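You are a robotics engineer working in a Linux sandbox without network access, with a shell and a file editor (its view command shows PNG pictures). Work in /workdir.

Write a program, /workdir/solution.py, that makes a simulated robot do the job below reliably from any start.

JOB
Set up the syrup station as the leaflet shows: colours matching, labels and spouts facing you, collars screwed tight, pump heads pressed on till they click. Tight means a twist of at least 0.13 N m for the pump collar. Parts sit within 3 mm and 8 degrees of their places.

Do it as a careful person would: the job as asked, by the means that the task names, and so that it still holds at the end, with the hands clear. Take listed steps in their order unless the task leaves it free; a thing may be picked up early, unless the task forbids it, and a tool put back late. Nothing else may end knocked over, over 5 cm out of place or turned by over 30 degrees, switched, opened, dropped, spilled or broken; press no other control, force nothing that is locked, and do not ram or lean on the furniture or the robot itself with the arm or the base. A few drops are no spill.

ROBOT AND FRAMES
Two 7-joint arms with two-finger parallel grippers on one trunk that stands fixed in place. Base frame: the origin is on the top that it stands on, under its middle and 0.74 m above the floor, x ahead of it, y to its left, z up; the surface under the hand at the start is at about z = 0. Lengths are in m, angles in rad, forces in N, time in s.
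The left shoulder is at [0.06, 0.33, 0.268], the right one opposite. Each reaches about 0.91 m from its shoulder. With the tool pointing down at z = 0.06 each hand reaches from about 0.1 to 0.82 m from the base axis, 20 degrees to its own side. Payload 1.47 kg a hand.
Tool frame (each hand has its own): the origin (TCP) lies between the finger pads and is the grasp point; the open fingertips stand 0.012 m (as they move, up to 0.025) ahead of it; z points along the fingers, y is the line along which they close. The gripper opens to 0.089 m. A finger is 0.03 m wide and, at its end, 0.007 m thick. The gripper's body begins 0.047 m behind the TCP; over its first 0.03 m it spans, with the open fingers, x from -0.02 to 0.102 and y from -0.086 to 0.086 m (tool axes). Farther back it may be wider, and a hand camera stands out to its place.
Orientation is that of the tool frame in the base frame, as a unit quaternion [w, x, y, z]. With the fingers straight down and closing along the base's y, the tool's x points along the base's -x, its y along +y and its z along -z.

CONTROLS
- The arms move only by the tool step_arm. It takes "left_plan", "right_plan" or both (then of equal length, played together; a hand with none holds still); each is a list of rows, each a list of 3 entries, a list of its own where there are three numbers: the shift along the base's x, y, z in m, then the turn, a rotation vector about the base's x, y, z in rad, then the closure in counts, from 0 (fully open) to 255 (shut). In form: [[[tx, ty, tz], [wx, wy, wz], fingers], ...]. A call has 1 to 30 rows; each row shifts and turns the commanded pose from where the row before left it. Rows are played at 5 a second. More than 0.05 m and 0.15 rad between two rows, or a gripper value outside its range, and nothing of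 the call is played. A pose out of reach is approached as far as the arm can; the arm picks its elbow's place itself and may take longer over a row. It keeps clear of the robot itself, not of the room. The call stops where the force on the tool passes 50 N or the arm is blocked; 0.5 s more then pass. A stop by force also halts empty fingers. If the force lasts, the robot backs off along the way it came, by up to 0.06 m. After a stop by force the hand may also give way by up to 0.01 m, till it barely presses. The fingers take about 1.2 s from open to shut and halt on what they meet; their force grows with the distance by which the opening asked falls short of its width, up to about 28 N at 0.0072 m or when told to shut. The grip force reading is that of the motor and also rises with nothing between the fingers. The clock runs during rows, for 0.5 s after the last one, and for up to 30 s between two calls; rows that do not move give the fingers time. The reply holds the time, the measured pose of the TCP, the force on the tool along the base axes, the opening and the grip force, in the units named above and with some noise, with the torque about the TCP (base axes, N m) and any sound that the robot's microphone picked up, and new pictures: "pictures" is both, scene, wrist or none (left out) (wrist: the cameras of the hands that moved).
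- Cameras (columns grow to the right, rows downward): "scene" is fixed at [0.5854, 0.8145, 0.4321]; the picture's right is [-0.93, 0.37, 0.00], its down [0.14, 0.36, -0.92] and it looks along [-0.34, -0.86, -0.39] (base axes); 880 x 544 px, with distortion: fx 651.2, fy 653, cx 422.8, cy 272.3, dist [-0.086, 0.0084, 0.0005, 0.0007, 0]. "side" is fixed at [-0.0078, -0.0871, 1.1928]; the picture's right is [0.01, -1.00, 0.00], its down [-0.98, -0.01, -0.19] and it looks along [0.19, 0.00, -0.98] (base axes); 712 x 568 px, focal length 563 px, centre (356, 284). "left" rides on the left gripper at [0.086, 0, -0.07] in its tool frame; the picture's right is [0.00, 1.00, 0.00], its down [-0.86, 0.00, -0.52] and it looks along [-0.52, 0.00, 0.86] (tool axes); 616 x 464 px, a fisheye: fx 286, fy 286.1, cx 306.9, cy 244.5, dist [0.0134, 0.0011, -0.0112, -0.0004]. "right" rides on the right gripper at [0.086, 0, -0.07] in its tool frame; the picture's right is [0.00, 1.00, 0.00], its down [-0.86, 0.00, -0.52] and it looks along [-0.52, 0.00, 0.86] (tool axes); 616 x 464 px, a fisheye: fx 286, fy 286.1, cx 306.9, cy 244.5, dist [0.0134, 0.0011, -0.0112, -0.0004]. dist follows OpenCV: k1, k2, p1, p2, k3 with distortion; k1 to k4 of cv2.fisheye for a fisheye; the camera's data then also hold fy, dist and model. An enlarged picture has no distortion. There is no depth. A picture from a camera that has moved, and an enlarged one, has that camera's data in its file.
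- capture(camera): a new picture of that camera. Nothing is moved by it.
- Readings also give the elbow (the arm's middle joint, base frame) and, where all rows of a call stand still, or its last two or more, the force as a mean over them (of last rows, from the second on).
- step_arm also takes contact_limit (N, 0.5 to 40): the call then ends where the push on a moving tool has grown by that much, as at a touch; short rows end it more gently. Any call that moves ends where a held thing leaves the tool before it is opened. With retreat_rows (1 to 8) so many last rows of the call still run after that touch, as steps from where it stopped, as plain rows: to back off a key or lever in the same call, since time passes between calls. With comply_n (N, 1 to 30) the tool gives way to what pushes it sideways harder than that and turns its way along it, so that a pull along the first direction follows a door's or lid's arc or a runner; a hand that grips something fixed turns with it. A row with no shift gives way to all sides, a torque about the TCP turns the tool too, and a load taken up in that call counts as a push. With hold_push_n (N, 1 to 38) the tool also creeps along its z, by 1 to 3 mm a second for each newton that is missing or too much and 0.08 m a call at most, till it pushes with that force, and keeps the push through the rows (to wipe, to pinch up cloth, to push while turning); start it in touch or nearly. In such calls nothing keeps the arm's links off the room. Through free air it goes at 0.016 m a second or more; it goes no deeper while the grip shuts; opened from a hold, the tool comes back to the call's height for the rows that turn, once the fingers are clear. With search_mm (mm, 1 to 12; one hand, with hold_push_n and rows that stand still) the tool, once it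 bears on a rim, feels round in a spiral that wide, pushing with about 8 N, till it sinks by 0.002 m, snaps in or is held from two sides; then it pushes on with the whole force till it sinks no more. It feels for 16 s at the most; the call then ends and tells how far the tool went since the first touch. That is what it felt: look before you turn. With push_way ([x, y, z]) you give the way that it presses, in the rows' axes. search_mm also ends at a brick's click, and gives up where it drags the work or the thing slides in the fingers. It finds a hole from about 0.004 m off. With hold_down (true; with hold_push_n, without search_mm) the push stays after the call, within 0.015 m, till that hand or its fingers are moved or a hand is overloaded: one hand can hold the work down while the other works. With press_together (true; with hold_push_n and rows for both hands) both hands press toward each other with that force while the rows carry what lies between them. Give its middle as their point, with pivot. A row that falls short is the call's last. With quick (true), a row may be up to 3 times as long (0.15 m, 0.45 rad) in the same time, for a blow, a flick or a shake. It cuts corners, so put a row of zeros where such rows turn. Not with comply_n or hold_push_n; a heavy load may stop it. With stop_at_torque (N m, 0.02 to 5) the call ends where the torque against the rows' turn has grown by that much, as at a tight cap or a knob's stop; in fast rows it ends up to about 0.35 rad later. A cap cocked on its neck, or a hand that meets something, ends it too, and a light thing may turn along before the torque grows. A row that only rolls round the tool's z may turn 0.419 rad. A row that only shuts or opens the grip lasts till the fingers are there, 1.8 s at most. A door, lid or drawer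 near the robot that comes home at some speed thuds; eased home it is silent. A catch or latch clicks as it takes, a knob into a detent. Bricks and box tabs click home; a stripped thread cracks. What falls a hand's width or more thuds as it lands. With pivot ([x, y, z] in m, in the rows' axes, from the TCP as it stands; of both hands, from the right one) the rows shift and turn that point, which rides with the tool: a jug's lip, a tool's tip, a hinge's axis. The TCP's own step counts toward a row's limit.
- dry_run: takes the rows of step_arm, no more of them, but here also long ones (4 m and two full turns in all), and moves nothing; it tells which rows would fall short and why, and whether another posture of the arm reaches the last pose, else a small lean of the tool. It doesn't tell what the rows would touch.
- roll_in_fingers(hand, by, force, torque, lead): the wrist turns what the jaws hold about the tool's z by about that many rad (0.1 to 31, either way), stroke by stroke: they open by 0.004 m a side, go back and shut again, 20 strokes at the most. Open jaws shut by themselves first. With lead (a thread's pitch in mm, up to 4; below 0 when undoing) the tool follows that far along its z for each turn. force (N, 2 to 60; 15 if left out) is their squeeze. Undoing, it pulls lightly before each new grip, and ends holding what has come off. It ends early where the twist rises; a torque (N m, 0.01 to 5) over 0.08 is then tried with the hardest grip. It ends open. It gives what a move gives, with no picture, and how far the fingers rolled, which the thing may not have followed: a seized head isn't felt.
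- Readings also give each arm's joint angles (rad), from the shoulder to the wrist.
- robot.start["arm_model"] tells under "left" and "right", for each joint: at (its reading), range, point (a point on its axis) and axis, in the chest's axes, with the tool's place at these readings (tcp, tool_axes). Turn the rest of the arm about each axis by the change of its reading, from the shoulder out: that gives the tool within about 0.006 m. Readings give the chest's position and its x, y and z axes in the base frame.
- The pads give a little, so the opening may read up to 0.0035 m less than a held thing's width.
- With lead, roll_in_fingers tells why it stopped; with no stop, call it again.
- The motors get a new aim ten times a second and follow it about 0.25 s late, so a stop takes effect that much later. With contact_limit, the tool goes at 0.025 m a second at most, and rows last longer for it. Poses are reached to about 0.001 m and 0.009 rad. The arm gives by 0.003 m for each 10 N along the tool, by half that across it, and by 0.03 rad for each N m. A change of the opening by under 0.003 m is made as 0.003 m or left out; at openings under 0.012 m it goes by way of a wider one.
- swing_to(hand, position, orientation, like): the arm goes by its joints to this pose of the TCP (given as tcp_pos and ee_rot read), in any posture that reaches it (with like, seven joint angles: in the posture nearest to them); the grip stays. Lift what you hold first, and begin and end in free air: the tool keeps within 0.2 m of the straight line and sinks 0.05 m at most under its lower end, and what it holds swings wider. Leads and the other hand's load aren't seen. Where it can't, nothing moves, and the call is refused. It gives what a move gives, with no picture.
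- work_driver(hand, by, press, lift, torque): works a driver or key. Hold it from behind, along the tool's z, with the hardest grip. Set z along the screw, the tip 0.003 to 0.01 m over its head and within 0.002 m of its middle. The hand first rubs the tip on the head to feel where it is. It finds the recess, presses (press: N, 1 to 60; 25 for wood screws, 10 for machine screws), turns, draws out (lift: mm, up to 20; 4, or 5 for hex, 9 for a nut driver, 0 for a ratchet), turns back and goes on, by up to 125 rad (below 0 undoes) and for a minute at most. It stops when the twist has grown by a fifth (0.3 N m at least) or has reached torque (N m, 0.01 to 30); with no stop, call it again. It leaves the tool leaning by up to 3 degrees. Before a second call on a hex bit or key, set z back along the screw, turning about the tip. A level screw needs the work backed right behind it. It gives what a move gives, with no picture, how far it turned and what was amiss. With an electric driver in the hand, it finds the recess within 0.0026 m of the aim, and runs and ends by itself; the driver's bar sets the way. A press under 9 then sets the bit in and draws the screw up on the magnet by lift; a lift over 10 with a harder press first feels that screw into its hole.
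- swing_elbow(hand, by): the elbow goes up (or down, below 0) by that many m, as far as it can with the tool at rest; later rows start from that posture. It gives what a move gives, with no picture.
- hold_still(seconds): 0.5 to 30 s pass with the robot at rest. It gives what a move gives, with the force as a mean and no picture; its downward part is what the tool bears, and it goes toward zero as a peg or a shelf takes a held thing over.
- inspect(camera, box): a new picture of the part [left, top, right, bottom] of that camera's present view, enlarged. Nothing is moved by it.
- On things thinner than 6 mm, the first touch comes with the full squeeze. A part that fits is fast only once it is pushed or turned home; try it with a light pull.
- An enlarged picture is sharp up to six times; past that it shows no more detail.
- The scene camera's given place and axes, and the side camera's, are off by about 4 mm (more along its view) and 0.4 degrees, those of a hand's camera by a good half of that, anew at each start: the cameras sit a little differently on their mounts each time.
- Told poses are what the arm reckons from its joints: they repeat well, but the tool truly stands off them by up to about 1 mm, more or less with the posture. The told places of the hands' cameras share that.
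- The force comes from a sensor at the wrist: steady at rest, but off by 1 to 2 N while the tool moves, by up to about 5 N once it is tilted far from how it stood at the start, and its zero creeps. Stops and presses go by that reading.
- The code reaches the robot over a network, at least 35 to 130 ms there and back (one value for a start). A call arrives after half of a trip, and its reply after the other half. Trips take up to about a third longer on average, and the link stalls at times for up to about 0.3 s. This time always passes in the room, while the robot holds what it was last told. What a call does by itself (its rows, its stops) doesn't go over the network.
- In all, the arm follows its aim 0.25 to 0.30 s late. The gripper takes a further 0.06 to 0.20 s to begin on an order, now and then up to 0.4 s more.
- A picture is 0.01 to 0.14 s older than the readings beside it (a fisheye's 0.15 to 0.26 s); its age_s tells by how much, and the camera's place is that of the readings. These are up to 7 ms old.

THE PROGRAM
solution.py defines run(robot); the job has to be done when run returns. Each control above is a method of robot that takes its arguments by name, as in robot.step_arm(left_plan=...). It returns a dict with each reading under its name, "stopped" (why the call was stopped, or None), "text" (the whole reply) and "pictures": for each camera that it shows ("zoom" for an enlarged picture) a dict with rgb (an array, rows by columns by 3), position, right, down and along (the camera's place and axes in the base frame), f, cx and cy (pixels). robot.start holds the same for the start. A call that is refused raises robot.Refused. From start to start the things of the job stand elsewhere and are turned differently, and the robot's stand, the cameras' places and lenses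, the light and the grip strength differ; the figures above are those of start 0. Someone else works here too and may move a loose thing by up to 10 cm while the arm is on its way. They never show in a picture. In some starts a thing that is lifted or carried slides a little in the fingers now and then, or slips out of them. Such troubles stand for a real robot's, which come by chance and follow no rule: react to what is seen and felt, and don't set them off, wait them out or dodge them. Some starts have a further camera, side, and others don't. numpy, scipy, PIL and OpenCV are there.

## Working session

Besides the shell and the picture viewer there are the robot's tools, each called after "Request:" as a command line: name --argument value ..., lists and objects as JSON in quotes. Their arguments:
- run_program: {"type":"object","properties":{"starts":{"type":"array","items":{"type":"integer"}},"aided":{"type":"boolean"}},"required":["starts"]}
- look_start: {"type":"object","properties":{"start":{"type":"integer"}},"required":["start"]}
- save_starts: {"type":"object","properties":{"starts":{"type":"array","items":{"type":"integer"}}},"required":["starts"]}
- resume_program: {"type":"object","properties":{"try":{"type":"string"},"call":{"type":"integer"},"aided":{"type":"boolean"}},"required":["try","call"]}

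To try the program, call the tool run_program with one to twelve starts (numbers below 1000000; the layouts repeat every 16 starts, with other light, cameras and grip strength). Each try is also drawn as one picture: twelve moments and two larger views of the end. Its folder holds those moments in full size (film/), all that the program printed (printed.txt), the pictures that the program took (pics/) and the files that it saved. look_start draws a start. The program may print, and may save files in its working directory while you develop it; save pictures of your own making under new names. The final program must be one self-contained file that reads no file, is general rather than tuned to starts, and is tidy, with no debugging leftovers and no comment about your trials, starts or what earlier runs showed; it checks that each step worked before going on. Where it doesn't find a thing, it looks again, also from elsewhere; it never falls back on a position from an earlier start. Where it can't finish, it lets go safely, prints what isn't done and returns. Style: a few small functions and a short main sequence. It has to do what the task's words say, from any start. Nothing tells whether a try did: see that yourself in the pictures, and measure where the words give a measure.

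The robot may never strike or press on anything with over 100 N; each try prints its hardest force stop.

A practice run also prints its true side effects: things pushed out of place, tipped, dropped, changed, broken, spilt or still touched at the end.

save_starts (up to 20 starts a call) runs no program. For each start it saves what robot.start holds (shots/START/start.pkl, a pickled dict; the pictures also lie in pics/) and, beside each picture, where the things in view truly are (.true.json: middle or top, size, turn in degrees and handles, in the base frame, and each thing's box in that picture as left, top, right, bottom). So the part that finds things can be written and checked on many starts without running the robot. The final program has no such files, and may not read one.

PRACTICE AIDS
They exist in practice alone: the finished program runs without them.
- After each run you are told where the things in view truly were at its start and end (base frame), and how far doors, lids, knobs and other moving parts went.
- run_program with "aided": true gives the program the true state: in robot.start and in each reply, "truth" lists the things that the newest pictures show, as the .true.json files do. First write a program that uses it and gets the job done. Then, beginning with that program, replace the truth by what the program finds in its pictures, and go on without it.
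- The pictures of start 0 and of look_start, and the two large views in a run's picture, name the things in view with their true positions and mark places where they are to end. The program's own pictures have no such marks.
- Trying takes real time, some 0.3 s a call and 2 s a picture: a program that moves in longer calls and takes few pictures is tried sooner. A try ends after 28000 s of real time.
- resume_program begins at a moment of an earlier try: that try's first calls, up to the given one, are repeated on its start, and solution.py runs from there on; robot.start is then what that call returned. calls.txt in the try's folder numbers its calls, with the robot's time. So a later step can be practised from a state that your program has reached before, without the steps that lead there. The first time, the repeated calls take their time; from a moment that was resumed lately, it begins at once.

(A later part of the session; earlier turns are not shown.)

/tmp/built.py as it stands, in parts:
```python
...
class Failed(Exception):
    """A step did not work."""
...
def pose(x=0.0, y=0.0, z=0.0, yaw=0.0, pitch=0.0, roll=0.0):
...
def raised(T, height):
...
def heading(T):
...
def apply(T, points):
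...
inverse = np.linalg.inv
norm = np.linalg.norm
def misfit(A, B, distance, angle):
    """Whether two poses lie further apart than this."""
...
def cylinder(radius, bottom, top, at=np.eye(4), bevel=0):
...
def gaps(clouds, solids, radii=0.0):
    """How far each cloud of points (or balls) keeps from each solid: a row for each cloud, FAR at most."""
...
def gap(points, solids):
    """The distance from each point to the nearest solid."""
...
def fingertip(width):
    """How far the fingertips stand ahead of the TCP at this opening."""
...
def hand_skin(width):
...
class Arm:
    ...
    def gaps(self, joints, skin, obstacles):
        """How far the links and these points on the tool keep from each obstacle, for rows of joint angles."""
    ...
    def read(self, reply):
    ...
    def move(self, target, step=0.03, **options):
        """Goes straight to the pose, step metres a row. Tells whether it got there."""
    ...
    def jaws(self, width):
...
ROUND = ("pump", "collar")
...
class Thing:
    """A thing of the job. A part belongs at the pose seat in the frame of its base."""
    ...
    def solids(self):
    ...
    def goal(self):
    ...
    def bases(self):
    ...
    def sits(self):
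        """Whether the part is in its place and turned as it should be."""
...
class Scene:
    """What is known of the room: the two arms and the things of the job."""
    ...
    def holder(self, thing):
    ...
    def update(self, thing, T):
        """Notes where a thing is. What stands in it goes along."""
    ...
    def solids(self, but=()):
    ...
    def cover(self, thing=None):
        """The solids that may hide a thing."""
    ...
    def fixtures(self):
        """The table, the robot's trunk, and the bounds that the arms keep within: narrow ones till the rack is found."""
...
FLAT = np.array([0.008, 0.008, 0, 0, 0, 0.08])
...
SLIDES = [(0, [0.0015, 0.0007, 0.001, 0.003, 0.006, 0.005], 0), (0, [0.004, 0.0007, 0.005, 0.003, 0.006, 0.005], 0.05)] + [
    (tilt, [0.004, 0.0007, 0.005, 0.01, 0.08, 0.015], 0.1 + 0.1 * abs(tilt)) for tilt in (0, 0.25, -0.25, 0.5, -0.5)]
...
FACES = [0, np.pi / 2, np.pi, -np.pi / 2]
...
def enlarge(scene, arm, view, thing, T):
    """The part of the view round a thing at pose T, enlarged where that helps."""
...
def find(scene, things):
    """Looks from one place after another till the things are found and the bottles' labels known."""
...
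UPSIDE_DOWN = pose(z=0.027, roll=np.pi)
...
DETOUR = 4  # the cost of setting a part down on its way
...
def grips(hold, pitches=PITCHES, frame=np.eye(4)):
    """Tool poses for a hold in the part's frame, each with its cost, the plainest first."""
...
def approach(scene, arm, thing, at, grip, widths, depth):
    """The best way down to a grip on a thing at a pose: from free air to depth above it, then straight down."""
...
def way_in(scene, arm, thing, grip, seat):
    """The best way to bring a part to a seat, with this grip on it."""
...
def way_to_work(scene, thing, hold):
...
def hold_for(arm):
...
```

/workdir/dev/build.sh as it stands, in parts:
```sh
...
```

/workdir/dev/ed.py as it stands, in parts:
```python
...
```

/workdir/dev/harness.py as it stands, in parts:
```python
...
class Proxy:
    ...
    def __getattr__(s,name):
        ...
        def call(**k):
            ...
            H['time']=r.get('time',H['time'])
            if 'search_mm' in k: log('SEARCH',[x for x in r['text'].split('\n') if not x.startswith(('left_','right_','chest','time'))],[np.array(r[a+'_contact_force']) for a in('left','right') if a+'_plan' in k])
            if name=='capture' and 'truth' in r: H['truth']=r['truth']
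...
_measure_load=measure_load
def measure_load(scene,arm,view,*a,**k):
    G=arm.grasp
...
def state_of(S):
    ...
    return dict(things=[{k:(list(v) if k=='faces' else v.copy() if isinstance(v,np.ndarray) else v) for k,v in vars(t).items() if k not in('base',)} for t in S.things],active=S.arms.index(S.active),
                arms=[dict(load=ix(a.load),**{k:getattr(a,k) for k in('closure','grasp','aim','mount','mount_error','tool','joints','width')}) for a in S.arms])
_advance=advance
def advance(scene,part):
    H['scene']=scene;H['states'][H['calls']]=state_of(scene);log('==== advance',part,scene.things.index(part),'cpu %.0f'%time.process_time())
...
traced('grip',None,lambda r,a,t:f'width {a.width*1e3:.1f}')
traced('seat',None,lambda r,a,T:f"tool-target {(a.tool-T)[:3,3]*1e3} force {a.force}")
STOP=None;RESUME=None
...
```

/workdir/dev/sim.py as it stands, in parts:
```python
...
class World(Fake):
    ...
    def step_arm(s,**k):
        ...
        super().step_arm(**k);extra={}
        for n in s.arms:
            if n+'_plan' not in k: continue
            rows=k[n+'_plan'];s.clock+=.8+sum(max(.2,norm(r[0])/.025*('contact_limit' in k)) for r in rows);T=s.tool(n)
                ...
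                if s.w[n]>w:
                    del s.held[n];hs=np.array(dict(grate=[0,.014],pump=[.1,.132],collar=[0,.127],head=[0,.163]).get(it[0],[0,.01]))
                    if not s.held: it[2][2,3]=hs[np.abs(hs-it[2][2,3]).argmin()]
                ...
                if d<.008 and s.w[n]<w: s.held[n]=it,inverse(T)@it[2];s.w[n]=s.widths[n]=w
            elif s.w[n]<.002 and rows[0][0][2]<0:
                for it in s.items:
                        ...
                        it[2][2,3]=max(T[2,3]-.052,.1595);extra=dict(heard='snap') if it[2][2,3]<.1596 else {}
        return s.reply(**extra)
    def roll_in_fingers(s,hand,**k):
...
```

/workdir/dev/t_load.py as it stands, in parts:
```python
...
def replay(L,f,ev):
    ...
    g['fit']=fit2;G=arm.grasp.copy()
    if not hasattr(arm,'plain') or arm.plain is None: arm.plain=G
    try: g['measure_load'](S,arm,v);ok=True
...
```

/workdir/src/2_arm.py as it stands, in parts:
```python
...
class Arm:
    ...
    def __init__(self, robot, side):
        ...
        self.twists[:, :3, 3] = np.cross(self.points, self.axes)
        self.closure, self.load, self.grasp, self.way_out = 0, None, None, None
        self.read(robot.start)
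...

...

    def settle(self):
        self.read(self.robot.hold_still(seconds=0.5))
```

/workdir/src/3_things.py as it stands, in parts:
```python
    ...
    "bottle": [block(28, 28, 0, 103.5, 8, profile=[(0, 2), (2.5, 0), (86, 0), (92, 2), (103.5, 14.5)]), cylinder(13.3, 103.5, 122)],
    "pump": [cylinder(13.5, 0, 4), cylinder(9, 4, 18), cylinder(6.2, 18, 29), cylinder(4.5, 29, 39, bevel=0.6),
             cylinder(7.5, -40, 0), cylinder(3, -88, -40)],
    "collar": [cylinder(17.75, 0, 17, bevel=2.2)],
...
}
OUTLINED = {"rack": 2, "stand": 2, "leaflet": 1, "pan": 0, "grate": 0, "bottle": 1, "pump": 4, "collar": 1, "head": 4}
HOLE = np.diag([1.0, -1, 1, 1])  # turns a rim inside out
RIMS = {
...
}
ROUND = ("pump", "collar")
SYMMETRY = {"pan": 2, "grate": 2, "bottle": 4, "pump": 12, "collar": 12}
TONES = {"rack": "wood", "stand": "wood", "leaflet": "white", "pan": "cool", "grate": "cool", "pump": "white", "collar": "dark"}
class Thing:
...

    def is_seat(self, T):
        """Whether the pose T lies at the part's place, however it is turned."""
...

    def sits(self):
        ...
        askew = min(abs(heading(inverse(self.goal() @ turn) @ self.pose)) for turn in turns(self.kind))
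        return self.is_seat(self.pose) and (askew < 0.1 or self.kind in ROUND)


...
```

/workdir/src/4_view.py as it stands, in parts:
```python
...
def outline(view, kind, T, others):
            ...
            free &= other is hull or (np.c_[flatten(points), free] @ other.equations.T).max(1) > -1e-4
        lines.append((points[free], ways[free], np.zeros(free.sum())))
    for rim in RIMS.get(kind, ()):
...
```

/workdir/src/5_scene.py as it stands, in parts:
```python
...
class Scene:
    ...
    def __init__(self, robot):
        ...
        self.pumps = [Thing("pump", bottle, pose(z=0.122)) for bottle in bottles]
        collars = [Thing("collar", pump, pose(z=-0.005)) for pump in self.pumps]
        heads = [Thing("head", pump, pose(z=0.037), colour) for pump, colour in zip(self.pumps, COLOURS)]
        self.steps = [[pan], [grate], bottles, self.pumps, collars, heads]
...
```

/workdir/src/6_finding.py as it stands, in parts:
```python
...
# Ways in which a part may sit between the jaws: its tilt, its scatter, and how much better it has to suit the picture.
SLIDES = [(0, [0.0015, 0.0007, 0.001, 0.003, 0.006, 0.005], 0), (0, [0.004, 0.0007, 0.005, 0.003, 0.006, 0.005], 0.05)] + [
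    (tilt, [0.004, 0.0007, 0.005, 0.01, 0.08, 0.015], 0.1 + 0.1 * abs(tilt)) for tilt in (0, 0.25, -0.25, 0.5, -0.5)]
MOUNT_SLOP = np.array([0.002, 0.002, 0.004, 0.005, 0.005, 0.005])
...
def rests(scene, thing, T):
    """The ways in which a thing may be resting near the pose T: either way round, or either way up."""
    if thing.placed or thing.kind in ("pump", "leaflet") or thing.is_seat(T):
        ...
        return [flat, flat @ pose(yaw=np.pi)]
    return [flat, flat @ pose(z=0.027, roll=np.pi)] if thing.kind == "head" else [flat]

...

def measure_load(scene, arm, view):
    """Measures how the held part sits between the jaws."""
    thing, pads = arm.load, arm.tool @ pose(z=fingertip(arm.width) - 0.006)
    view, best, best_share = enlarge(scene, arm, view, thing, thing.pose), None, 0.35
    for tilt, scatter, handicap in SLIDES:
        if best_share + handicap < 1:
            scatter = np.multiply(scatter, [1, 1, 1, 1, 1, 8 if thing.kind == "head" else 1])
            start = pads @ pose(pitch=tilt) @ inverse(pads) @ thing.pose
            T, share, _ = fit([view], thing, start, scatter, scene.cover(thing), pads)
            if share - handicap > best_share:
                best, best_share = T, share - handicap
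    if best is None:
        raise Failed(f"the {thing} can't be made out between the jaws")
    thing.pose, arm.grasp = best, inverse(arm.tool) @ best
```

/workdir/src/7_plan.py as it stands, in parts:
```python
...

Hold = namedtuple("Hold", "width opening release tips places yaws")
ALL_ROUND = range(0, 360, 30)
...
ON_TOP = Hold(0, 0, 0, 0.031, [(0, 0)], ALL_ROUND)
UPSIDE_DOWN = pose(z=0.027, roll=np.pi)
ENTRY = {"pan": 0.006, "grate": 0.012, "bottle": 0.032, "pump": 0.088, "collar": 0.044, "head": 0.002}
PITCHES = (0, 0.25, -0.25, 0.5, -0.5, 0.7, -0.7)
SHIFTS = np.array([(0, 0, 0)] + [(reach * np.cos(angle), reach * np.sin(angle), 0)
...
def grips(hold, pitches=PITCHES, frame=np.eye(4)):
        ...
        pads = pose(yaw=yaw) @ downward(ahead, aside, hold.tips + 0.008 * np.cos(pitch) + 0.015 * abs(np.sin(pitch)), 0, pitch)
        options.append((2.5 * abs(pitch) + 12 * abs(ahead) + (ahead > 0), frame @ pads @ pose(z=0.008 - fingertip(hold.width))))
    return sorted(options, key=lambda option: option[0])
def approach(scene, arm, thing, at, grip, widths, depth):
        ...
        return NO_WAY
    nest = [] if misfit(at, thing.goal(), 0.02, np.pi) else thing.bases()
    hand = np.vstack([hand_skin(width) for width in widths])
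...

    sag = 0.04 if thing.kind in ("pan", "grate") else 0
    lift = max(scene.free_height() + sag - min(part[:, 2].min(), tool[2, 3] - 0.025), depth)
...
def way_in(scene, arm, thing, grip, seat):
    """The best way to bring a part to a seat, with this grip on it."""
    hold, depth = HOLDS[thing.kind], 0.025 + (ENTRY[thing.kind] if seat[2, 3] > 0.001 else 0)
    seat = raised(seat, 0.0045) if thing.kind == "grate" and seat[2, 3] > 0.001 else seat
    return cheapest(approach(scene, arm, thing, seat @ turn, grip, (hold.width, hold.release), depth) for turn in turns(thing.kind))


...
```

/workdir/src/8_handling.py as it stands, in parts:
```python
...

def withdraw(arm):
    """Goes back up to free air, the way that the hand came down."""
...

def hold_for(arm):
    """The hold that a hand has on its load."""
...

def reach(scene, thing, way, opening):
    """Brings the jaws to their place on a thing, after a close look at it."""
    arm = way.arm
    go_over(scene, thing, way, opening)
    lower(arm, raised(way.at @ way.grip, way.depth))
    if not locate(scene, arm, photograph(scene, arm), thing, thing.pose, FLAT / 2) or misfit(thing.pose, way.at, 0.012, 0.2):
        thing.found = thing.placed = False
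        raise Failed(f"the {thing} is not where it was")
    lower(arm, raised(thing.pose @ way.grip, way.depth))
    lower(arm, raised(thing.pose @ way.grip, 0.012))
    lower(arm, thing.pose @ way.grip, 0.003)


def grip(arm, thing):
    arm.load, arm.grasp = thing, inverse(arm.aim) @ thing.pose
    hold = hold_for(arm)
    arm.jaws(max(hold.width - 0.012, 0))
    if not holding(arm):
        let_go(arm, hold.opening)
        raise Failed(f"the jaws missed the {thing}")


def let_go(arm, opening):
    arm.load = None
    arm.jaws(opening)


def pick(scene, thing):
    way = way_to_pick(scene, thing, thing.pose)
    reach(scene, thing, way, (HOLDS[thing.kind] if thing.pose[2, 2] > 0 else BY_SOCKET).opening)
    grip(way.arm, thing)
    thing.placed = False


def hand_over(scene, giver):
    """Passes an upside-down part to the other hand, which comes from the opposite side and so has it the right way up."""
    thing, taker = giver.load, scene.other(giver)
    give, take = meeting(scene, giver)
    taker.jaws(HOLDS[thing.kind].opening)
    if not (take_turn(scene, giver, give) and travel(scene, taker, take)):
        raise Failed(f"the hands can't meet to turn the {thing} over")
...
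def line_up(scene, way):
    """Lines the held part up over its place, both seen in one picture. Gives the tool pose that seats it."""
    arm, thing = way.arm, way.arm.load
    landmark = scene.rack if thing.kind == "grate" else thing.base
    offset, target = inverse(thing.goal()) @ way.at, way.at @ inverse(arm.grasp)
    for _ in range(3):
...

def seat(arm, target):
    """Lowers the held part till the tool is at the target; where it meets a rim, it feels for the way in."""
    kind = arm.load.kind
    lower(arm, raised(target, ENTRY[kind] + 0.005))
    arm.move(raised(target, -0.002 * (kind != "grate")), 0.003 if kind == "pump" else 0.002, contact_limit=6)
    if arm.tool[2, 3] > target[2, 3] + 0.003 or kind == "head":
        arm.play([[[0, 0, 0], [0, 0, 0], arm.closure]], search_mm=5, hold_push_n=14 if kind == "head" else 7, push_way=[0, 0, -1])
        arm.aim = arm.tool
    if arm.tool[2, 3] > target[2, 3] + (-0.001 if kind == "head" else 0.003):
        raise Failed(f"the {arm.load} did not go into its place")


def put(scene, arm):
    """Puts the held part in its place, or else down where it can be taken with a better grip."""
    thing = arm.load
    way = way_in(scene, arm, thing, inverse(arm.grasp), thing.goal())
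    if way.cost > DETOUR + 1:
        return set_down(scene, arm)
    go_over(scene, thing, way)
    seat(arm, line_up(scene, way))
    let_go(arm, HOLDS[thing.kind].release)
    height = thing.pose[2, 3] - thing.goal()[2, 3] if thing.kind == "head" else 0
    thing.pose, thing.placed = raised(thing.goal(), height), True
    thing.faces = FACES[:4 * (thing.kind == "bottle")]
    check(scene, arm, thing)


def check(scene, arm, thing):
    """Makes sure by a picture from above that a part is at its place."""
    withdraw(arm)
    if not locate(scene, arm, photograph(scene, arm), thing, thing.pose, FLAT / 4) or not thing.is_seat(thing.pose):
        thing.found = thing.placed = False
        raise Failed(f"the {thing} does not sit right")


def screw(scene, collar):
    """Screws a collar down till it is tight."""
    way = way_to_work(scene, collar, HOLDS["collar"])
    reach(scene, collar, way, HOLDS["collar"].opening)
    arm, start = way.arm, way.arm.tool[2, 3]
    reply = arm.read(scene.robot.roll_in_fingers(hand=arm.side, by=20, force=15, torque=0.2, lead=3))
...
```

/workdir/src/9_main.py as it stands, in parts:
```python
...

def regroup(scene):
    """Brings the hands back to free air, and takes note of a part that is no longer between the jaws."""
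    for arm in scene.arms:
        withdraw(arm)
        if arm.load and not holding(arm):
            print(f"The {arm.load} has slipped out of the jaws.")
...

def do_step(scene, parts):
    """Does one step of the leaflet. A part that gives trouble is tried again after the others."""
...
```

View /workdir/dev/t.png

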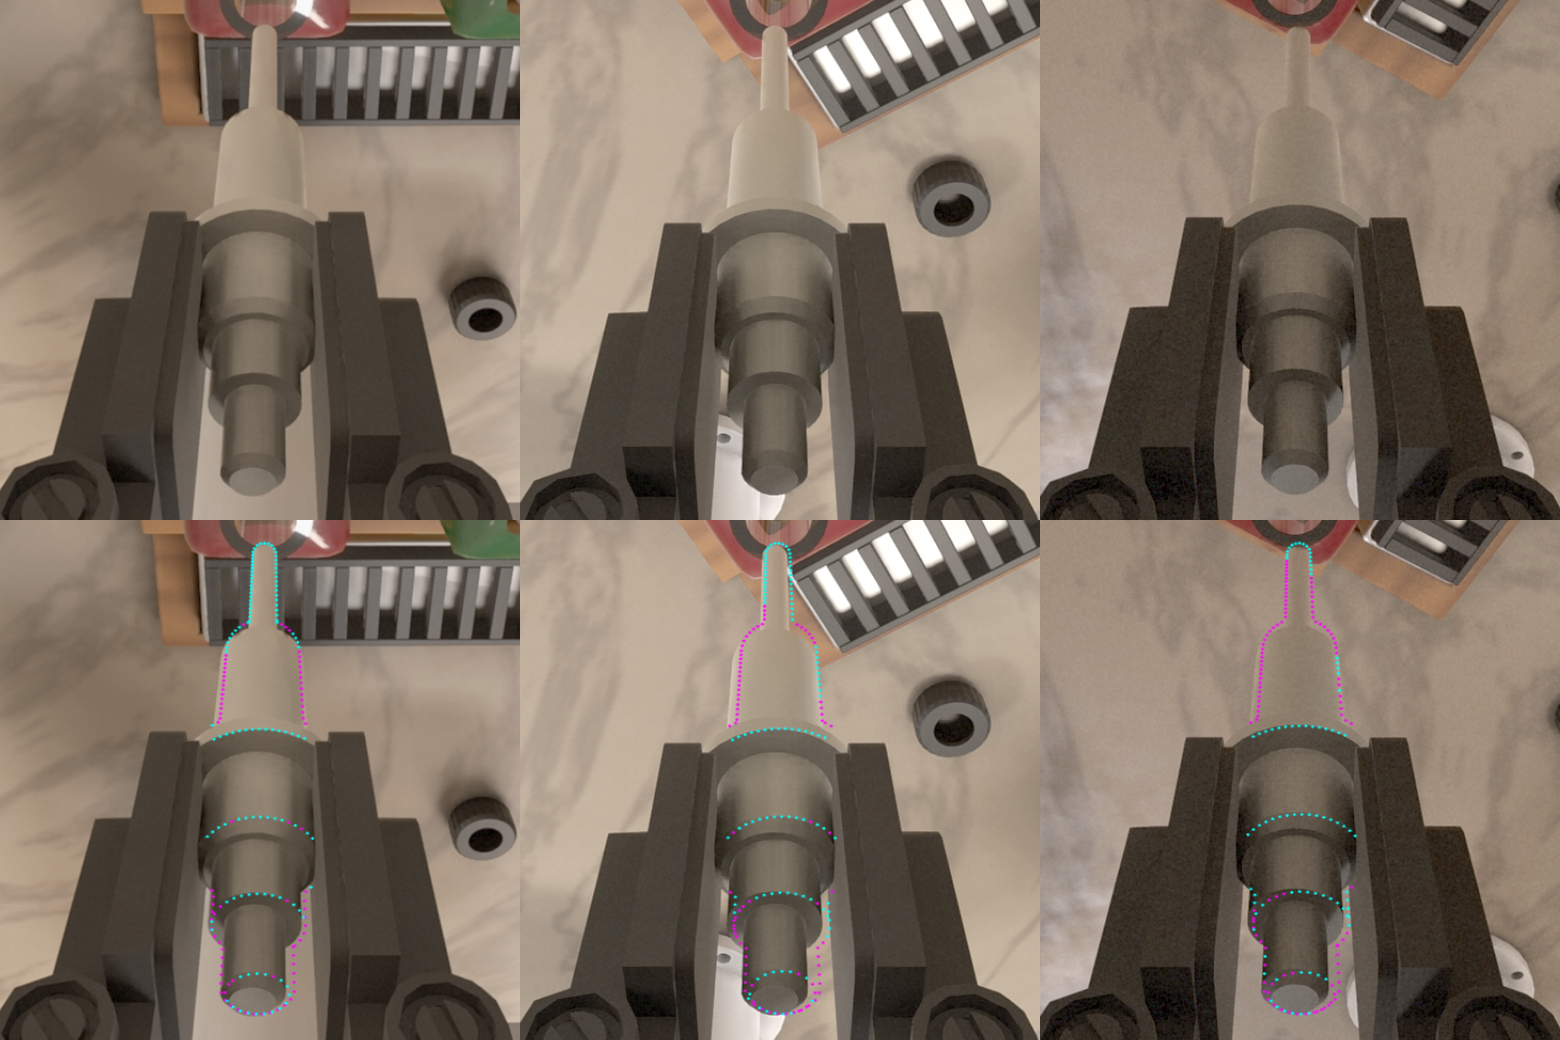

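```bash
cd /workdir && export OMP_NUM_THREADS=1 OPENBLAS_NUM_THREADS=1 PYTHONPATH=dev; python - <<'EOF'
from ed import *
sub(3,'''cylinder(6.2, 18, 29), cylinder(4.5, 29, 39, bevel=0.6),
             cylinder(7.5, -40, 0), cylinder(3, -88, -40)],''','''cylinder(6.2, 18, 29), cylinder(4.5, 29, 39, bevel=1.3),
             cylinder(8.3, -39, 0), cylinder(3, -88, -39)],''')
sub(3,'"pump": 4, "collar": 1','"pump": 6, "collar": 1')
sub(4,'lines.append((points[free], ways[free], np.zeros(free.sum())))','lines.append((points[free], ways[free], np.full(free.sum(), float(kind == "pump"))))')
sub(6,'''SLIDES = [(0, [0.0015, 0.0007, 0.001, 0.003, 0.006, 0.005], 0), (0, [0.004, 0.0007, 0.005, 0.003, 0.006, 0.005], 0.05)] + [
    (tilt, [0.004, 0.0007, 0.005, 0.01, 0.08, 0.015]''','''SLIDES = [(0, [0.0015, 0.001, 0.001, 0.003, 0.006, 0.005], 0), (0, [0.004, 0.001, 0.005, 0.003, 0.006, 0.005], 0.05)] + [
    (tilt, [0.004, 0.001, 0.005, 0.01, 0.08, 0.015]''')
EOF
SZ=390 python dev/t_load.py pump 8 018 019
```

```text
Traceback (most recent call last):
  File "/workdir/dev/t_load.py", line 3, in <module>
    from logs import *
  File "/workdir/dev/logs.py", line 3, in <module>
    from fake import *
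  File "/workdir/dev/fake.py", line 4, in <module>
    from common import load
  File "/workdir/dev/common.py", line 1, in <module>
    import pickle, json, glob, numpy as np, cv2
ModuleNotFoundError: No module named 'cv2'
```

View /workdir/dev/t.png

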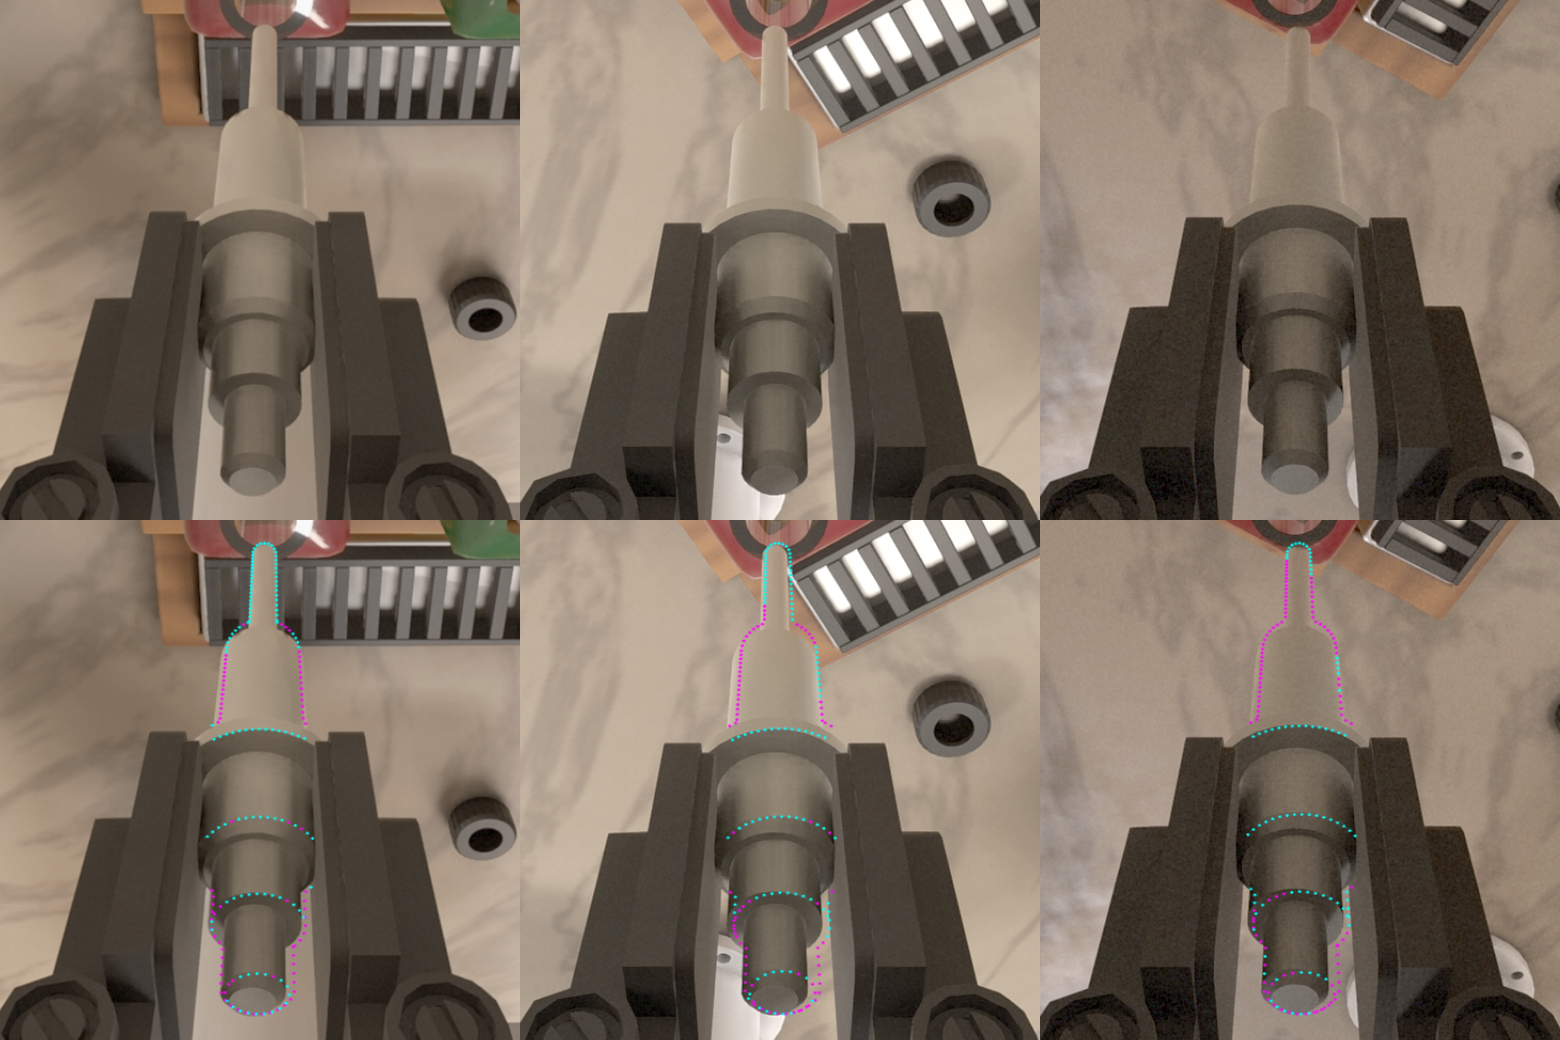

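```bash
cd /workdir && cat > dev/env <<'EOF'
cd /workdir; export OMP_NUM_THREADS=1 OPENBLAS_NUM_THREADS=1 PYTHONPATH=/workdir/dev:$PYTHONPATH
EOF
. dev/env; SZ=390 python dev/t_load.py pump 8 018 019
```

```text
018/14:409 pump  0.68 0.67 0.71 0.47 0.34 0.45 0.53 shift [-0.7 -0.4 -0.3] turn [-0.  -0.1  0. ] err [0.  0.7 0.4] tilt 0
018/14:414 pump  0.68 0.69 0.68 0.35 0.34 0.40 0.55 shift [-0.1 -0.2  0.1] turn [-0.1 -0.1  0. ] err [-0.8  0.5 -0. ] tilt 0
018/14:449 pump  0.66 0.69 0.68 0.67 0.72 0.55 0.56 shift [-0.  -0.6  0.5] turn [ 0.  -0.2  0. ] err [0.4 1.1 0.4] tilt 0
018/14:454 pump  0.65 0.68 0.69 0.69 0.71 0.55 0.59 shift [-0.1 -0.7  0.1] turn [ 0.  -0.1  0. ] err [-0.3  1.4  0.3] tilt 0
018/14:489 pump  0.65 0.68 0.70 0.66 0.71 0.52 0.57 shift [-0.4 -0.4  0.3] turn [ 0.  -0.1  0. ] err [0.4 1.1 0.5] tilt 0
018/3:333 pump  0.68 0.69 0.71 0.51 0.53 0.41 0.58 shift [-0.1 -0.9  0.3] turn [ 0.  -0.2  0. ] err [-0.5  1.3  0.5] tilt 0
018/3:338 pump  0.67 0.68 0.70 0.54 0.68 0.52 0.53 shift [-0.2 -0.8  0.2] turn [ 0.  -0.1  0. ] err [0.4 0.9 0.5] tilt 0
018/3:378 pump  0.73 0.72 0.72 0.67 0.77 0.54 0.49 shift [-0.4 -0.1  0.3] turn [-0.  -0.1  0. ] err [-0.4  0.3  0.4] tilt 0
018/3:413 pump  0.66 0.67 0.69 0.64 0.69 0.43 0.46 shift [ 0.3 -0.2  0.8] turn [ 0.  -0.1  0. ] err [-0.6  0.7 -0.2] tilt 0
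018/3:418 pump  0.71 0.71 0.71 0.57 0.46 0.49 0.50 shift [-0.2 -0.1  0. ] turn [0. 0. 0.] err [-1.2 -0.5 -0.5] tilt 1
019/0:307 pump  0.60 0.60 0.63 0.63 0.45 0.53 0.69 shift [ 0.  -0.4  0.3] turn [ 0.  -0.1  0. ] err [0.3 1.4 0.9] tilt 0
```

```bash
. /workdir/dev/env; python - <<'EOF'
from ed import *
# things
sub(3,'ROUND = ("pump", "collar")\n','ROUND, TRAYS = ("pump", "collar"), ("pan", "grate")\n')
sub(3,'''    def is_seat(self, T):''','''    def landmark(self):
        """The thing that is measured to tell where this one is: for a tray in its place, the rack."""
        return self.bases()[-1] if self.placed and self.kind in TRAYS else self

    def is_seat(self, T):''')
sub(3,'return self.is_seat(self.pose) and (askew < 0.1 or self.kind in ROUND)','return self.placed and (askew < 0.1 or self.kind in ROUND)')
sub(2,'self.closure, self.load, self.grasp, self.way_out = 0, None, None, None','self.closure, self.load, self.way_out = 0, None, None\n        self.grasp = self.first_grasp = None  # the pose of the load in the tool frame: now, and when it was taken')
sub(2,'''    def settle(self):''','''    def push(self, force, rows=1, **options):
        """Creeps down till the tool bears with this force."""
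        reply = self.play([[[0, 0, 0], [0, 0, 0], self.closure]] * rows, hold_push_n=force, push_way=[0, 0, -1], **options)
        self.aim = self.tool
        return reply

    def settle(self):''')
sub(5,'Thing("collar", pump, pose(z=-0.005))','Thing("collar", pump, pose(z=-0.011))')
sub(5,'Thing("head", pump, pose(z=0.037), colour)','Thing("head", pump, pose(z=0.0275), colour)')
# finding
sub(6,'''    return [flat, flat @ pose(z=0.027, roll=np.pi)] if thing.kind == "head" else [flat]''','''    if thing.kind == "bottle":
        return [flat @ pose(yaw=yaw) for yaw in (0, np.pi / 6, -np.pi / 6)]
    return [flat, flat @ UPSIDE_DOWN] if thing.kind == "head" else [flat]''')
sub(6,'"""The ways in which a thing may be resting near the pose T: either way round, or either way up."""','"""The ways in which a thing may be resting near the pose T: turned another way, or upside down."""')
sub(7,'UPSIDE_DOWN = pose(z=0.027, roll=np.pi)\n','')
sub(3,'HOLE = np.diag','UPSIDE_DOWN = pose(z=0.027, roll=np.pi)  # a head that lies on its top\nHOLE = np.diag')
between(6,'def measure_load',None,'''def measure_load(scene, arm, view):
    """Measures how the held part sits between the jaws: as it was last seen, as it was taken, or slid from there."""
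    thing, pads = arm.load, pose(z=fingertip(arm.width) - 0.006)
    view, best, best_share = enlarge(scene, arm, view, thing, thing.pose), None, 0.35
    ways = [(pads @ pose(pitch=tilt) @ inverse(pads) @ arm.first_grasp, *rest) for tilt, *rest in SLIDES]
    for grasp, scatter, handicap in ways + [(arm.grasp, SLIDES[0][1], 0.04)]:
        if best_share + handicap < 1:
            scatter = np.multiply(scatter, [1, 1, 1, 1, 1, 8 if thing.kind == "head" else 1])
            T, share, _ = fit([view], thing, arm.tool @ grasp, scatter, scene.cover(thing), arm.tool @ pads)
            if share - handicap > best_share:
                best, best_share = T, share - handicap
    if best is None:
        raise Failed(f"the {thing} can't be made out between the jaws")
    thing.pose, arm.grasp = best, inverse(arm.tool) @ best


''')
# plan
between(7,'Hold = namedtuple','PITCHES =','''# A hold: the part's width, the openings before and after, the fingertips' height on the part, the hand's turns,
# how far above its final place the part is let go, and the places on it (ahead of and aside from its middle).
Hold = namedtuple("Hold", "width opening release tips yaws spare places", defaults=(range(0, 360, 30), 0, [(0, 0)]))
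ALONG = (-0.018, -0.045, -0.075, 0.03, 0.07)  # behind a tray's middle, the camera has its near end in view
HOLDS = {
    "pan": Hold(0.003, 0.024, 0.016, 0.0045, (90, 270), 0.004, list(product(ALONG, (-0.0245, 0.0245)))),
    "grate": Hold(0.044, 0.062, 0.048, 0.009, (90, 270), 0.01, list(product(ALONG, [0]))),
    "bottle": Hold(0.056, 0.078, 0.064, 0.066, (0, 90, 180, 270)),
    "pump": Hold(0.018, 0.036, 0.028, 0.006),
    "collar": Hold(0.0355, 0.054, 0.045, 0.0035, spare=0.006),
    "head": Hold(0.028, 0.046, 0.038, 0.014, (0, 180, 20, 160, 200, 340), 0.0095),
}
BY_SOCKET = Hold(0.015, 0.034, 0.03, 0.0175)
TOPS = {"pan": 0.002, "grate": 0.02, "head": 0.0275}  # where the shut fingertips meet a part's middle
ENTRY = {"pan": 0.002, "grate": 0.002, "bottle": 0.032, "pump": 0.088, "collar": 0.044, "head": 0.002}
''')
sub(7,'''        options.append((2.5 * abs(pitch) + 12 * abs(ahead) + (ahead > 0), frame''','''        cost = (12 if ahead else 2.5) * abs(pitch) + 12 * abs(ahead) + (ahead > 0)
        options.append((cost, frame''')
sub(7,'sag = 0.04 if thing.kind in ("pan", "grate") else 0','sag = 0.04 if thing.kind in TRAYS else 0')
sub(7,'''    hold, depth = HOLDS[thing.kind], 0.025 + (ENTRY[thing.kind] if seat[2, 3] > 0.001 else 0)
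    seat = raised(seat, 0.0045) if thing.kind == "grate" and seat[2, 3] > 0.001 else seat
''','''    hold, depth = HOLDS[thing.kind], 0.025
    if seat[2, 3] > 0.001:
        seat, depth = raised(seat, hold.spare), depth + ENTRY[thing.kind]
''')
sub(7,'nest = [] if misfit(at, thing.goal(), 0.02, np.pi) else thing.bases()','nest = [] if misfit(at, thing.goal(), 0.025, np.pi) else thing.bases()')
# handling
between(8,'def withdraw(arm)','def hold_for','''def notice_loss(arm):
    """Takes note of a part that is no longer between the jaws."""
    if arm.load and not holding(arm):
        print(f"The {arm.load} has slipped out of the jaws.")
        arm.load.found = False
        let_go(arm, hold_for(arm).opening)


def withdraw(arm):
    """Goes back up to free air, the way that the hand came down."""
    way, arm.way_out = arm.way_out, None
    notice_loss(arm)
    for _ in range(2 if way else 0):
        rise = max((way.at @ way.grip)[2, 3] + way.depth - arm.aim[2, 3], 0)
        arrived = arm.move(raised(arm.aim, rise), 0.01) and arm.move(way.hover, 0.025)
        notice_loss(arm)
        if arrived:
            return


''')
between(8,'def reach(','def let_go','''def reach(scene, thing, way, opening):
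    """Brings the jaws to their place on a thing, after a close look at it."""
    arm, landmark = way.arm, thing.landmark()
    go_over(scene, thing, way, opening)
    lower(arm, raised(way.at @ way.grip, way.depth))
    if not locate(scene, arm, photograph(scene, arm), landmark, landmark.pose, FLAT / 2):
        landmark.found = landmark.placed = False
    if not landmark.found or misfit(thing.pose, way.at, 0.012, 0.2):
        raise Failed(f"the {thing} is not where it was")
    lower(arm, raised(thing.pose @ way.grip, way.depth))
    lower(arm, raised(thing.pose @ way.grip, 0.012))
    lower(arm, thing.pose @ way.grip, 0.003)


def square_up(arm):
    """Turns the jaws till they lie flat on a bottle's faces. Askew, they close less far."""
    hold, way, before = HOLDS["bottle"], 1, np.inf
    for _ in range(4):
        askew = (arm.width - hold.width) / 0.035
        if not 0.025 < askew < 0.4:
            return
        way, before = way if askew < before else -way, askew
        arm.jaws(hold.opening)
        arm.move(arm.aim @ arm.grasp @ pose(yaw=way * min(askew, 0.15)) @ inverse(arm.grasp), 0.01)
        arm.jaws(hold.width - 0.012)


def grip(arm, thing):
    arm.load = thing
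    arm.grasp = arm.first_grasp = inverse(arm.aim) @ thing.pose
    hold = hold_for(arm)
    arm.jaws(max(hold.width - 0.012, 0))
    if thing.kind == "bottle":
        square_up(arm)
    if not holding(arm):
        let_go(arm, hold.opening)
        raise Failed(f"the jaws missed the {thing}")


''')
sub(8,'''    arm, thing = way.arm, way.arm.load
    landmark = scene.rack if thing.kind == "grate" else thing.base
''','''    arm, thing, landmark = way.arm, way.arm.load, way.arm.load.base.landmark()
''')
between(8,'def seat(',None,'''def seat(arm, target):
    """Lowers the held part till the tool is at the target; where it meets a rim, it feels for the way in."""
    kind = arm.load.kind
    lower(arm, raised(target, ENTRY[kind] + 0.005))
    arm.move(raised(target, -0.002 * (kind not in TRAYS)), 0.003 if kind == "pump" else 0.002, contact_limit=6)
    if kind == "head" or kind not in TRAYS and arm.tool[2, 3] > target[2, 3] + 0.003:
        arm.push(14 if kind == "head" else 7, search_mm=5)
    if arm.tool[2, 3] > target[2, 3] + (-0.001 if kind == "head" else 0.003):
        raise Failed(f"the {arm.load} did not go into its place")


def put(scene, arm):
    """Puts the held part in its place, or else down where it can be taken with a better grip."""
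    thing = arm.load
    if thing.setbacks:
        measure_load(scene, arm, photograph(scene, arm))
    way = way_in(scene, arm, thing, inverse(arm.grasp), thing.goal())
    if way.cost > DETOUR + 1:
        return set_down(scene, arm)
    go_over(scene, thing, way)
    seat(arm, line_up(scene, way))
    let_go(arm, HOLDS[thing.kind].release)
    height = {"collar": HOLDS["collar"].spare, "head": thing.pose[2, 3] - thing.goal()[2, 3]}.get(thing.kind, 0)
    thing.pose, thing.placed = raised(thing.goal(), height), True
    thing.faces = FACES[:4 * (thing.kind == "bottle")]
    if thing.kind not in TRAYS:
        check(scene, arm, thing)


def check(scene, arm, thing):
    """Makes sure by a picture from above that a part is at its place."""
    withdraw(arm)
    if not locate(scene, arm, photograph(scene, arm), thing, thing.pose, FLAT / 4) or not thing.is_seat(thing.pose):
        thing.found = thing.placed = False
        raise Failed(f"the {thing} does not sit right")


def poise(scene, thing):
    """Brings the shut fingertips to just above the middle of a part that is in its place. Gives the arm."""
    way = way_to_work(scene, thing, Hold(0, 0, 0, TOPS[thing.kind] + 0.013))
    reach(scene, thing, way, 0)
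    return way.arm


def proud(arm, thing):
    """How far a part stands above its place, felt with the shut fingertips."""
    level = thing.goal()[2, 3] + TOPS[thing.kind] + fingertip(0)
    arm.move(raised(arm.aim, level - 0.004 - arm.aim[2, 3]), 0.001, contact_limit=4)
    return arm.tool[2, 3] - level


def bed_in(scene, tray):
    """Feels whether a tray lies flat in its place, and rubs it in if it has caught on the rim."""
    arm = poise(scene, tray)
    for search in (3, 5, 0):
        if (height := proud(arm, tray)) < 0.0018 or not search:
            break
        arm.push(6, search_mm=search)
        arm.move(raised(arm.aim, 0.006), 0.003)
    if not -0.003 < height < 0.0018:
        tray.pose, tray.placed = raised(tray.goal(), max(height, 0)), False
        raise Failed(f"the {tray} does not lie flat")


def screw(scene, collar):
    """Screws a collar down till it is tight."""
    way = way_to_work(scene, collar, HOLDS["collar"])
    reach(scene, collar, way, HOLDS["collar"].opening)
    arm, start = way.arm, way.arm.tool[2, 3]
    reply = arm.read(scene.robot.roll_in_fingers(hand=arm.side, by=20, force=15, torque=0.2, lead=3))
    arm.aim = arm.tool
    arm.jaws(HOLDS["collar"].opening)
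    collar.pose = raised(collar.pose, arm.tool[2, 3] - start)
    if "rose to the torque" not in str(reply["stopped"]) or collar.pose[2, 3] > collar.goal()[2, 3] + 0.002:
        raise Failed("a collar is not tight yet")


def press(scene, head):
    """Presses a head, harder and harder, till it clicks."""
    arm = poise(scene, head)
    if proud(arm, head) > 0.002:
        for force in (12, 22, 30, 38):
            if "heard" in arm.push(force, 8):
                break
        arm.move(raised(arm.aim, 0.035), 0.005)
    height = proud(arm, head)
    head.pose = raised(head.pose, head.goal()[2, 3] + height - head.pose[2, 3])
    if height > 0.002:
        raise Failed(f"the {head} did not click")
    check(scene, arm, head)


''')
between(9,'def advance','def do_step','''FINISHES = {"pan": bed_in, "grate": bed_in, "collar": screw, "head": press}


def advance(scene, part):
    """Does the next thing that a part needs: into a hand, the right way up, into its place, fast."""
    find(scene, scene.things)
    if arm := scene.holder(part):
        (hand_over if hold_for(arm) is BY_SOCKET else put)(scene, arm)
    elif not part.sits():
        pick(scene, part)
    else:
        if part.kind in FINISHES:
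            FINISHES[part.kind](scene, part)
        part.done = True


''')
sub(9,'        regroup(scene)\n','        for arm in scene.arms:\n            withdraw(arm)\n')
sub('/workdir/dev/harness.py',"traced('seat'","traced('proud',None,lambda r,a,t:f'{t} {r*1e3:.1f} force {a.force}')\ntraced('seat'")
sub('/workdir/dev/harness.py',"if 'search_mm' in k: log('SEARCH',","if 'hold_push_n' in k or name=='roll_in_fingers': log('PUSH',k.get('hold_push_n'),k.get('search_mm'),[np.array(r[a+'_tcp_pos'])*1e3 for a in('left','right') if a+'_plan' in k],")
sub('/workdir/dev/harness.py',"for k in('closure','grasp','aim'","for k in('closure','grasp','first_grasp','aim'")
sub('/workdir/dev/t_load.py',"    if not hasattr(arm,'plain') or arm.plain is None: arm.plain=G","    if arm.first_grasp is None: arm.first_grasp=G")
# sim: touch and push
between('/workdir/dev/sim.py',"        if 'search_mm' in k:","        for n in s.arms:\n            if n+'_plan' not in k: continue","""        extra={};n=[n for n in s.arms if n+'_plan' in k][0];T=s.tool(n);c=k[n+'_plan'][0][2]
        under=[it for it in s.items if it[0] in TOPS and norm(it[2][:2,3]-T[:2,3])<.01 and s.w[n]<.002 and n not in s.held]
        top=max([it[2][2,3]+TOPS[it[0]]+.025 for it in under],default=-1)
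        if 'search_mm' in k: k={n+'_plan':[[[0,0,-.003],[0,0,0],c]]}
        elif 'hold_push_n' in k:
            for it in under: it[2][2,3]=.1595;extra=dict(heard='snap')
            k={n+'_plan':[[[0,0,.1595+.0525-T[2,3]],[0,0,0],c]]}
        elif T[2,3]+sum(r[0][2] for r in k[n+'_plan'])<top: k={n+'_plan':[[[0,0,top-T[2,3]],[0,0,0],c]]};extra=dict(stopped='touch')
        super().step_arm(**k)
""")
between('/workdir/dev/sim.py',"            elif s.w[n]<.002 and rows[0][0][2]<0:","        return s.reply(**extra)","")
sub('/workdir/dev/sim.py',"dict(grate=[0,.014],","dict(pan=[0,.01],grate=[0,.014],")
EOF
(python dev/sim.py 0 0 2 4 6 8 10 12 14 > /tmp/a.txt 2>&1 &  python dev/sim.py 0 1 3 5 7 9 11 13 15 > /tmp/b.txt 2>&1; wait); cut -c1-420 /tmp/a.txt /tmp/b.txt
```

```text
0 cpu 27 calls 1069 sim 1230 | The syrup station is set up.
2 cpu 46 calls 693 sim 787 | collar: NONE | !: there is no room to handle the collar | collar: NONE | !: there is no room to handle the collar | collar: NONE | !: there is no room to handle the collar | collar: NONE | !: there is no room to handle the collar
4 cpu 42 calls 1097 sim 1286 | The syrup station is set up.
6 cpu 42 calls 1094 sim 1267 | The syrup station is set up.
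8 cpu 53 calls 1119 sim 1300 | pan: l c5.1 p14 sw0.0 sh0 [0.02 0.63] | grate: l c5.4 p0 sw0.0 sh0 [0.29 0.47] | The syrup station is set up.
10 cpu 33 calls 1084 sim 1277 | The syrup station is set up.
12 cpu 45 calls 1075 sim 1216 | The syrup station is set up.
14 cpu 42 calls 1073 sim 1204 | The syrup station is set up.
1 cpu 29 calls 1011 sim 1086 | The syrup station is set up.
3 cpu 34 calls 1090 sim 1288 | The syrup station is set up.
5 cpu 38 calls 1026 sim 1099 | The syrup station is set up.
7 cpu 38 calls 1200 sim 1420 | !: the rack can't be made out under the yellow bottle | !: the rack can't be made out under the yellow bottle | !: the rack can't be made out under the yellow bottle | The syrup station is set up.
9 cpu 43 calls 1080 sim 1252 | The syrup station is set up.
11 cpu 52 calls 1100 sim 1300 | pan: l c5.5 p0 sw-0.5 sh5 [0.07 0.11] | green head: r c5.0 p29 sw0.0 sh0 [ 0.09 -0.45] | The syrup station is set up.
13 cpu 35 calls 1088 sim 1254 | The syrup station is set up.
15 cpu 33 calls 1099 sim 1298 | The syrup station is set up.
```

```bash
. /workdir/dev/env; cat > /tmp/l2.py <<'EOF'
from sim import *
import sim
W=sim.W=World(2);S=Scene(W)
for it in W.items:
    th=[t for t in S.things if t.kind==it[0] and not t.found and (t.colour==it[1] or t.colour is None)]
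    if th: S.update(th[0],it[2])
for t in S.things: print(t,t.pose[:3,3]*1e3,round(np.degrees(heading(t.pose))))
c=min((t for t in S.things if t.kind=='collar'),key=lambda t:norm(t.pose[:2,3]-[.14,-.28]))
hold=HOLDS['collar']
for cost,grip in grips(hold):
    tool=c.pose@grip;hand=np.vstack([hand_skin(w) for w in (hold.width,hold.opening)])
    obs=S.fixtures()+S.solids([c]);G=gaps(apply(tool,hand)[None],obs)[0]
    own=gap(apply(tool,hand_skin(hold.opening)),c.solids()).min()
    if G.min()>-.008: print(round(cost,2),round(np.degrees(heading(tool))),'gap %.1f'%(G.min()*1e3),G.argmin(),obs[G.argmin()].frame[:3,3]*1e3,'own %.1f'%(own*1e3),[round(approach(S,a,c,c.pose,grip,(hold.width,hold.opening),.035).cost,1) for a in S.arms])
EOF
python /tmp/l2.py
```

```text
rack [ 312. -250.    0.] 0
stand [ 161. -537.    0.] 3
leaflet [ 593. -209.    0.] -2
red bottle [355. 112.   0.] 12
green bottle [  51. -183.    0.] -96
yellow bottle [482.  66.   0.] 75
grate [186.  43.   0.] -11
pan [226. 255.   0.] -87
pump [ 222.49 -458.67  100.  ] 3
pump [ 226.41 -533.57  100.  ] 3
pump [ 230.34 -608.47  100.  ] 3
red head [ 297.48 -592.78    0.  ] 99
green head [  85.87 -470.72   10.  ] 98
yellow head [ 335.91 -485.16    0.  ] -80
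collar [ 142. -282.    0.] -5
collar [ 436. -443.    0.] 79
collar [ 190. -130.    0.] 145
1.25 -5 gap -6.0 3 [  60. -330.   85.] own 9.3 [inf, inf]
1.25 25 gap 3.5 0 [   0.    0. -100.] own 9.3 [np.float64(1.2), np.float64(2.4)]
1.25 55 gap -0.4 3 [  60. -330.   85.] own 9.3 [inf, inf]
1.75 -5 gap -5.3 3 [  60. -330.   85.] own 9.3 [inf, inf]
1.75 25 gap -4.8 14 [ 312. -250.    8.] own 9.3 [inf, inf]
1.75 55 gap -1.8 14 [ 312. -250.    8.] own 9.3 [inf, inf]
```

```bash
. /workdir/dev/env; cat >> /tmp/l2.py <<'EOF'
print('--- filled')
for st in S.steps[:4]:
    for t in st: t.pose=t.goal();t.placed=True
for cost,grip in grips(hold._replace(yaws=range(0,360,10)),[.25,.3,.35,.4,.45,.5]):
    tool=c.pose@grip;hand=np.vstack([hand_skin(w) for w in (hold.width,hold.opening)])
    obs=S.fixtures()+S.solids([c]);G=gaps(apply(tool,hand)[None],obs)[0]
    if G.min()>-.003: print(round(cost/2.5,2),round(np.degrees(heading(tool))),'gap %.1f'%(G.min()*1e3),G.argmin(),'col %.1f'%(G[3]*1e3),[round(approach(S,a,c,c.pose,grip,(hold.width,hold.opening),.035).cost,1) for a in S.arms])
EOF
python /tmp/l2.py | sed -n '/filled/,$p'
```

```text
--- filled
0.3 35 gap -3.0 3 col -3.0 [inf, inf]
0.35 5 gap -2.7 3 col -2.7 [inf, inf]
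0.35 15 gap 0.0 3 col 0.0 [inf, inf]
0.35 25 gap 2.8 3 col 2.8 [inf, inf]
0.35 35 gap 2.9 3 col 2.9 [inf, inf]
0.35 45 gap 0.2 3 col 0.2 [inf, inf]
0.35 55 gap -2.6 3 col -2.6 [inf, inf]
0.4 5 gap -0.9 3 col -0.9 [inf, inf]
0.4 15 gap 3.5 0 col 3.7 [inf, inf]
0.4 25 gap 3.5 0 col 7.2 [np.float64(2.3), inf]
0.4 35 gap 3.5 0 col 7.4 [np.float64(2.3), inf]
0.4 45 gap 3.5 0 col 4.0 [inf, inf]
0.4 55 gap -0.5 3 col -0.5 [inf, inf]
0.45 5 gap -0.9 3 col -0.9 [inf, inf]
0.45 15 gap 1.8 30 col 3.6 [inf, inf]
0.45 25 gap 1.8 30 col 7.1 [inf, inf]
0.45 35 gap 1.8 31 col 7.4 [inf, inf]
0.45 45 gap 1.8 31 col 3.9 [inf, inf]
0.45 55 gap -0.5 3 col -0.5 [inf, inf]
0.5 5 gap -0.8 3 col -0.8 [inf, inf]
0.5 15 gap -0.7 30 col 3.6 [inf, inf]
0.5 25 gap -0.7 30 col 7.1 [inf, inf]
0.5 35 gap -0.8 31 col 7.3 [inf, inf]
0.5 45 gap -1.3 31 col 3.9 [inf, inf]
0.5 55 gap -0.4 3 col -0.4 [inf, inf]
```

```bash
. /workdir/dev/env; python - <<'EOF'
from ed import *
sub(7,'PITCHES = (0, 0.25, -0.25, 0.5, -0.5, 0.7, -0.7)','PITCHES = (0, 0.25, -0.25, 0.4, -0.4, 0.55, -0.55, 0.7, -0.7)')
sub(7,'"collar": Hold(0.0355, 0.054, 0.045, 0.0035, spare=0.006),','"collar": Hold(0.0355, 0.054, 0.045, 0.0035, range(0, 360, 15), 0.006),')
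EOF
(python dev/sim.py 0 2 > /tmp/a.txt 2>&1 &  python dev/sim.py 0 11 > /tmp/b.txt 2>&1; wait); cut -c1-420 /tmp/a.txt /tmp/b.txt; python dev/bench.py bottle,pump 0 018 019 2>&1 | tail; dev/build.sh dev/harness.py
```

```text
2 cpu 49 calls 1049 sim 1175 | The syrup station is set up.
11 cpu 68 calls 1099 sim 1299 | pan: l c5.5 p0 sw-0.5 sh5 [0.07 0.11] | green head: r c5.0 p32 sw0.0 sh0 [ 0.09 -0.45] | The syrup station is set up.
bottle 249 err [1.34 2.97 4.05 6.4 ] yaw [ 0.81  2.82 11.09] share [0.27 0.62 0.78]
pump 117 err [1.17 1.94 3.86 4.58] yaw [0. 0. 0.] share [0.67 0.74 0.82]
1571 solution.py
```

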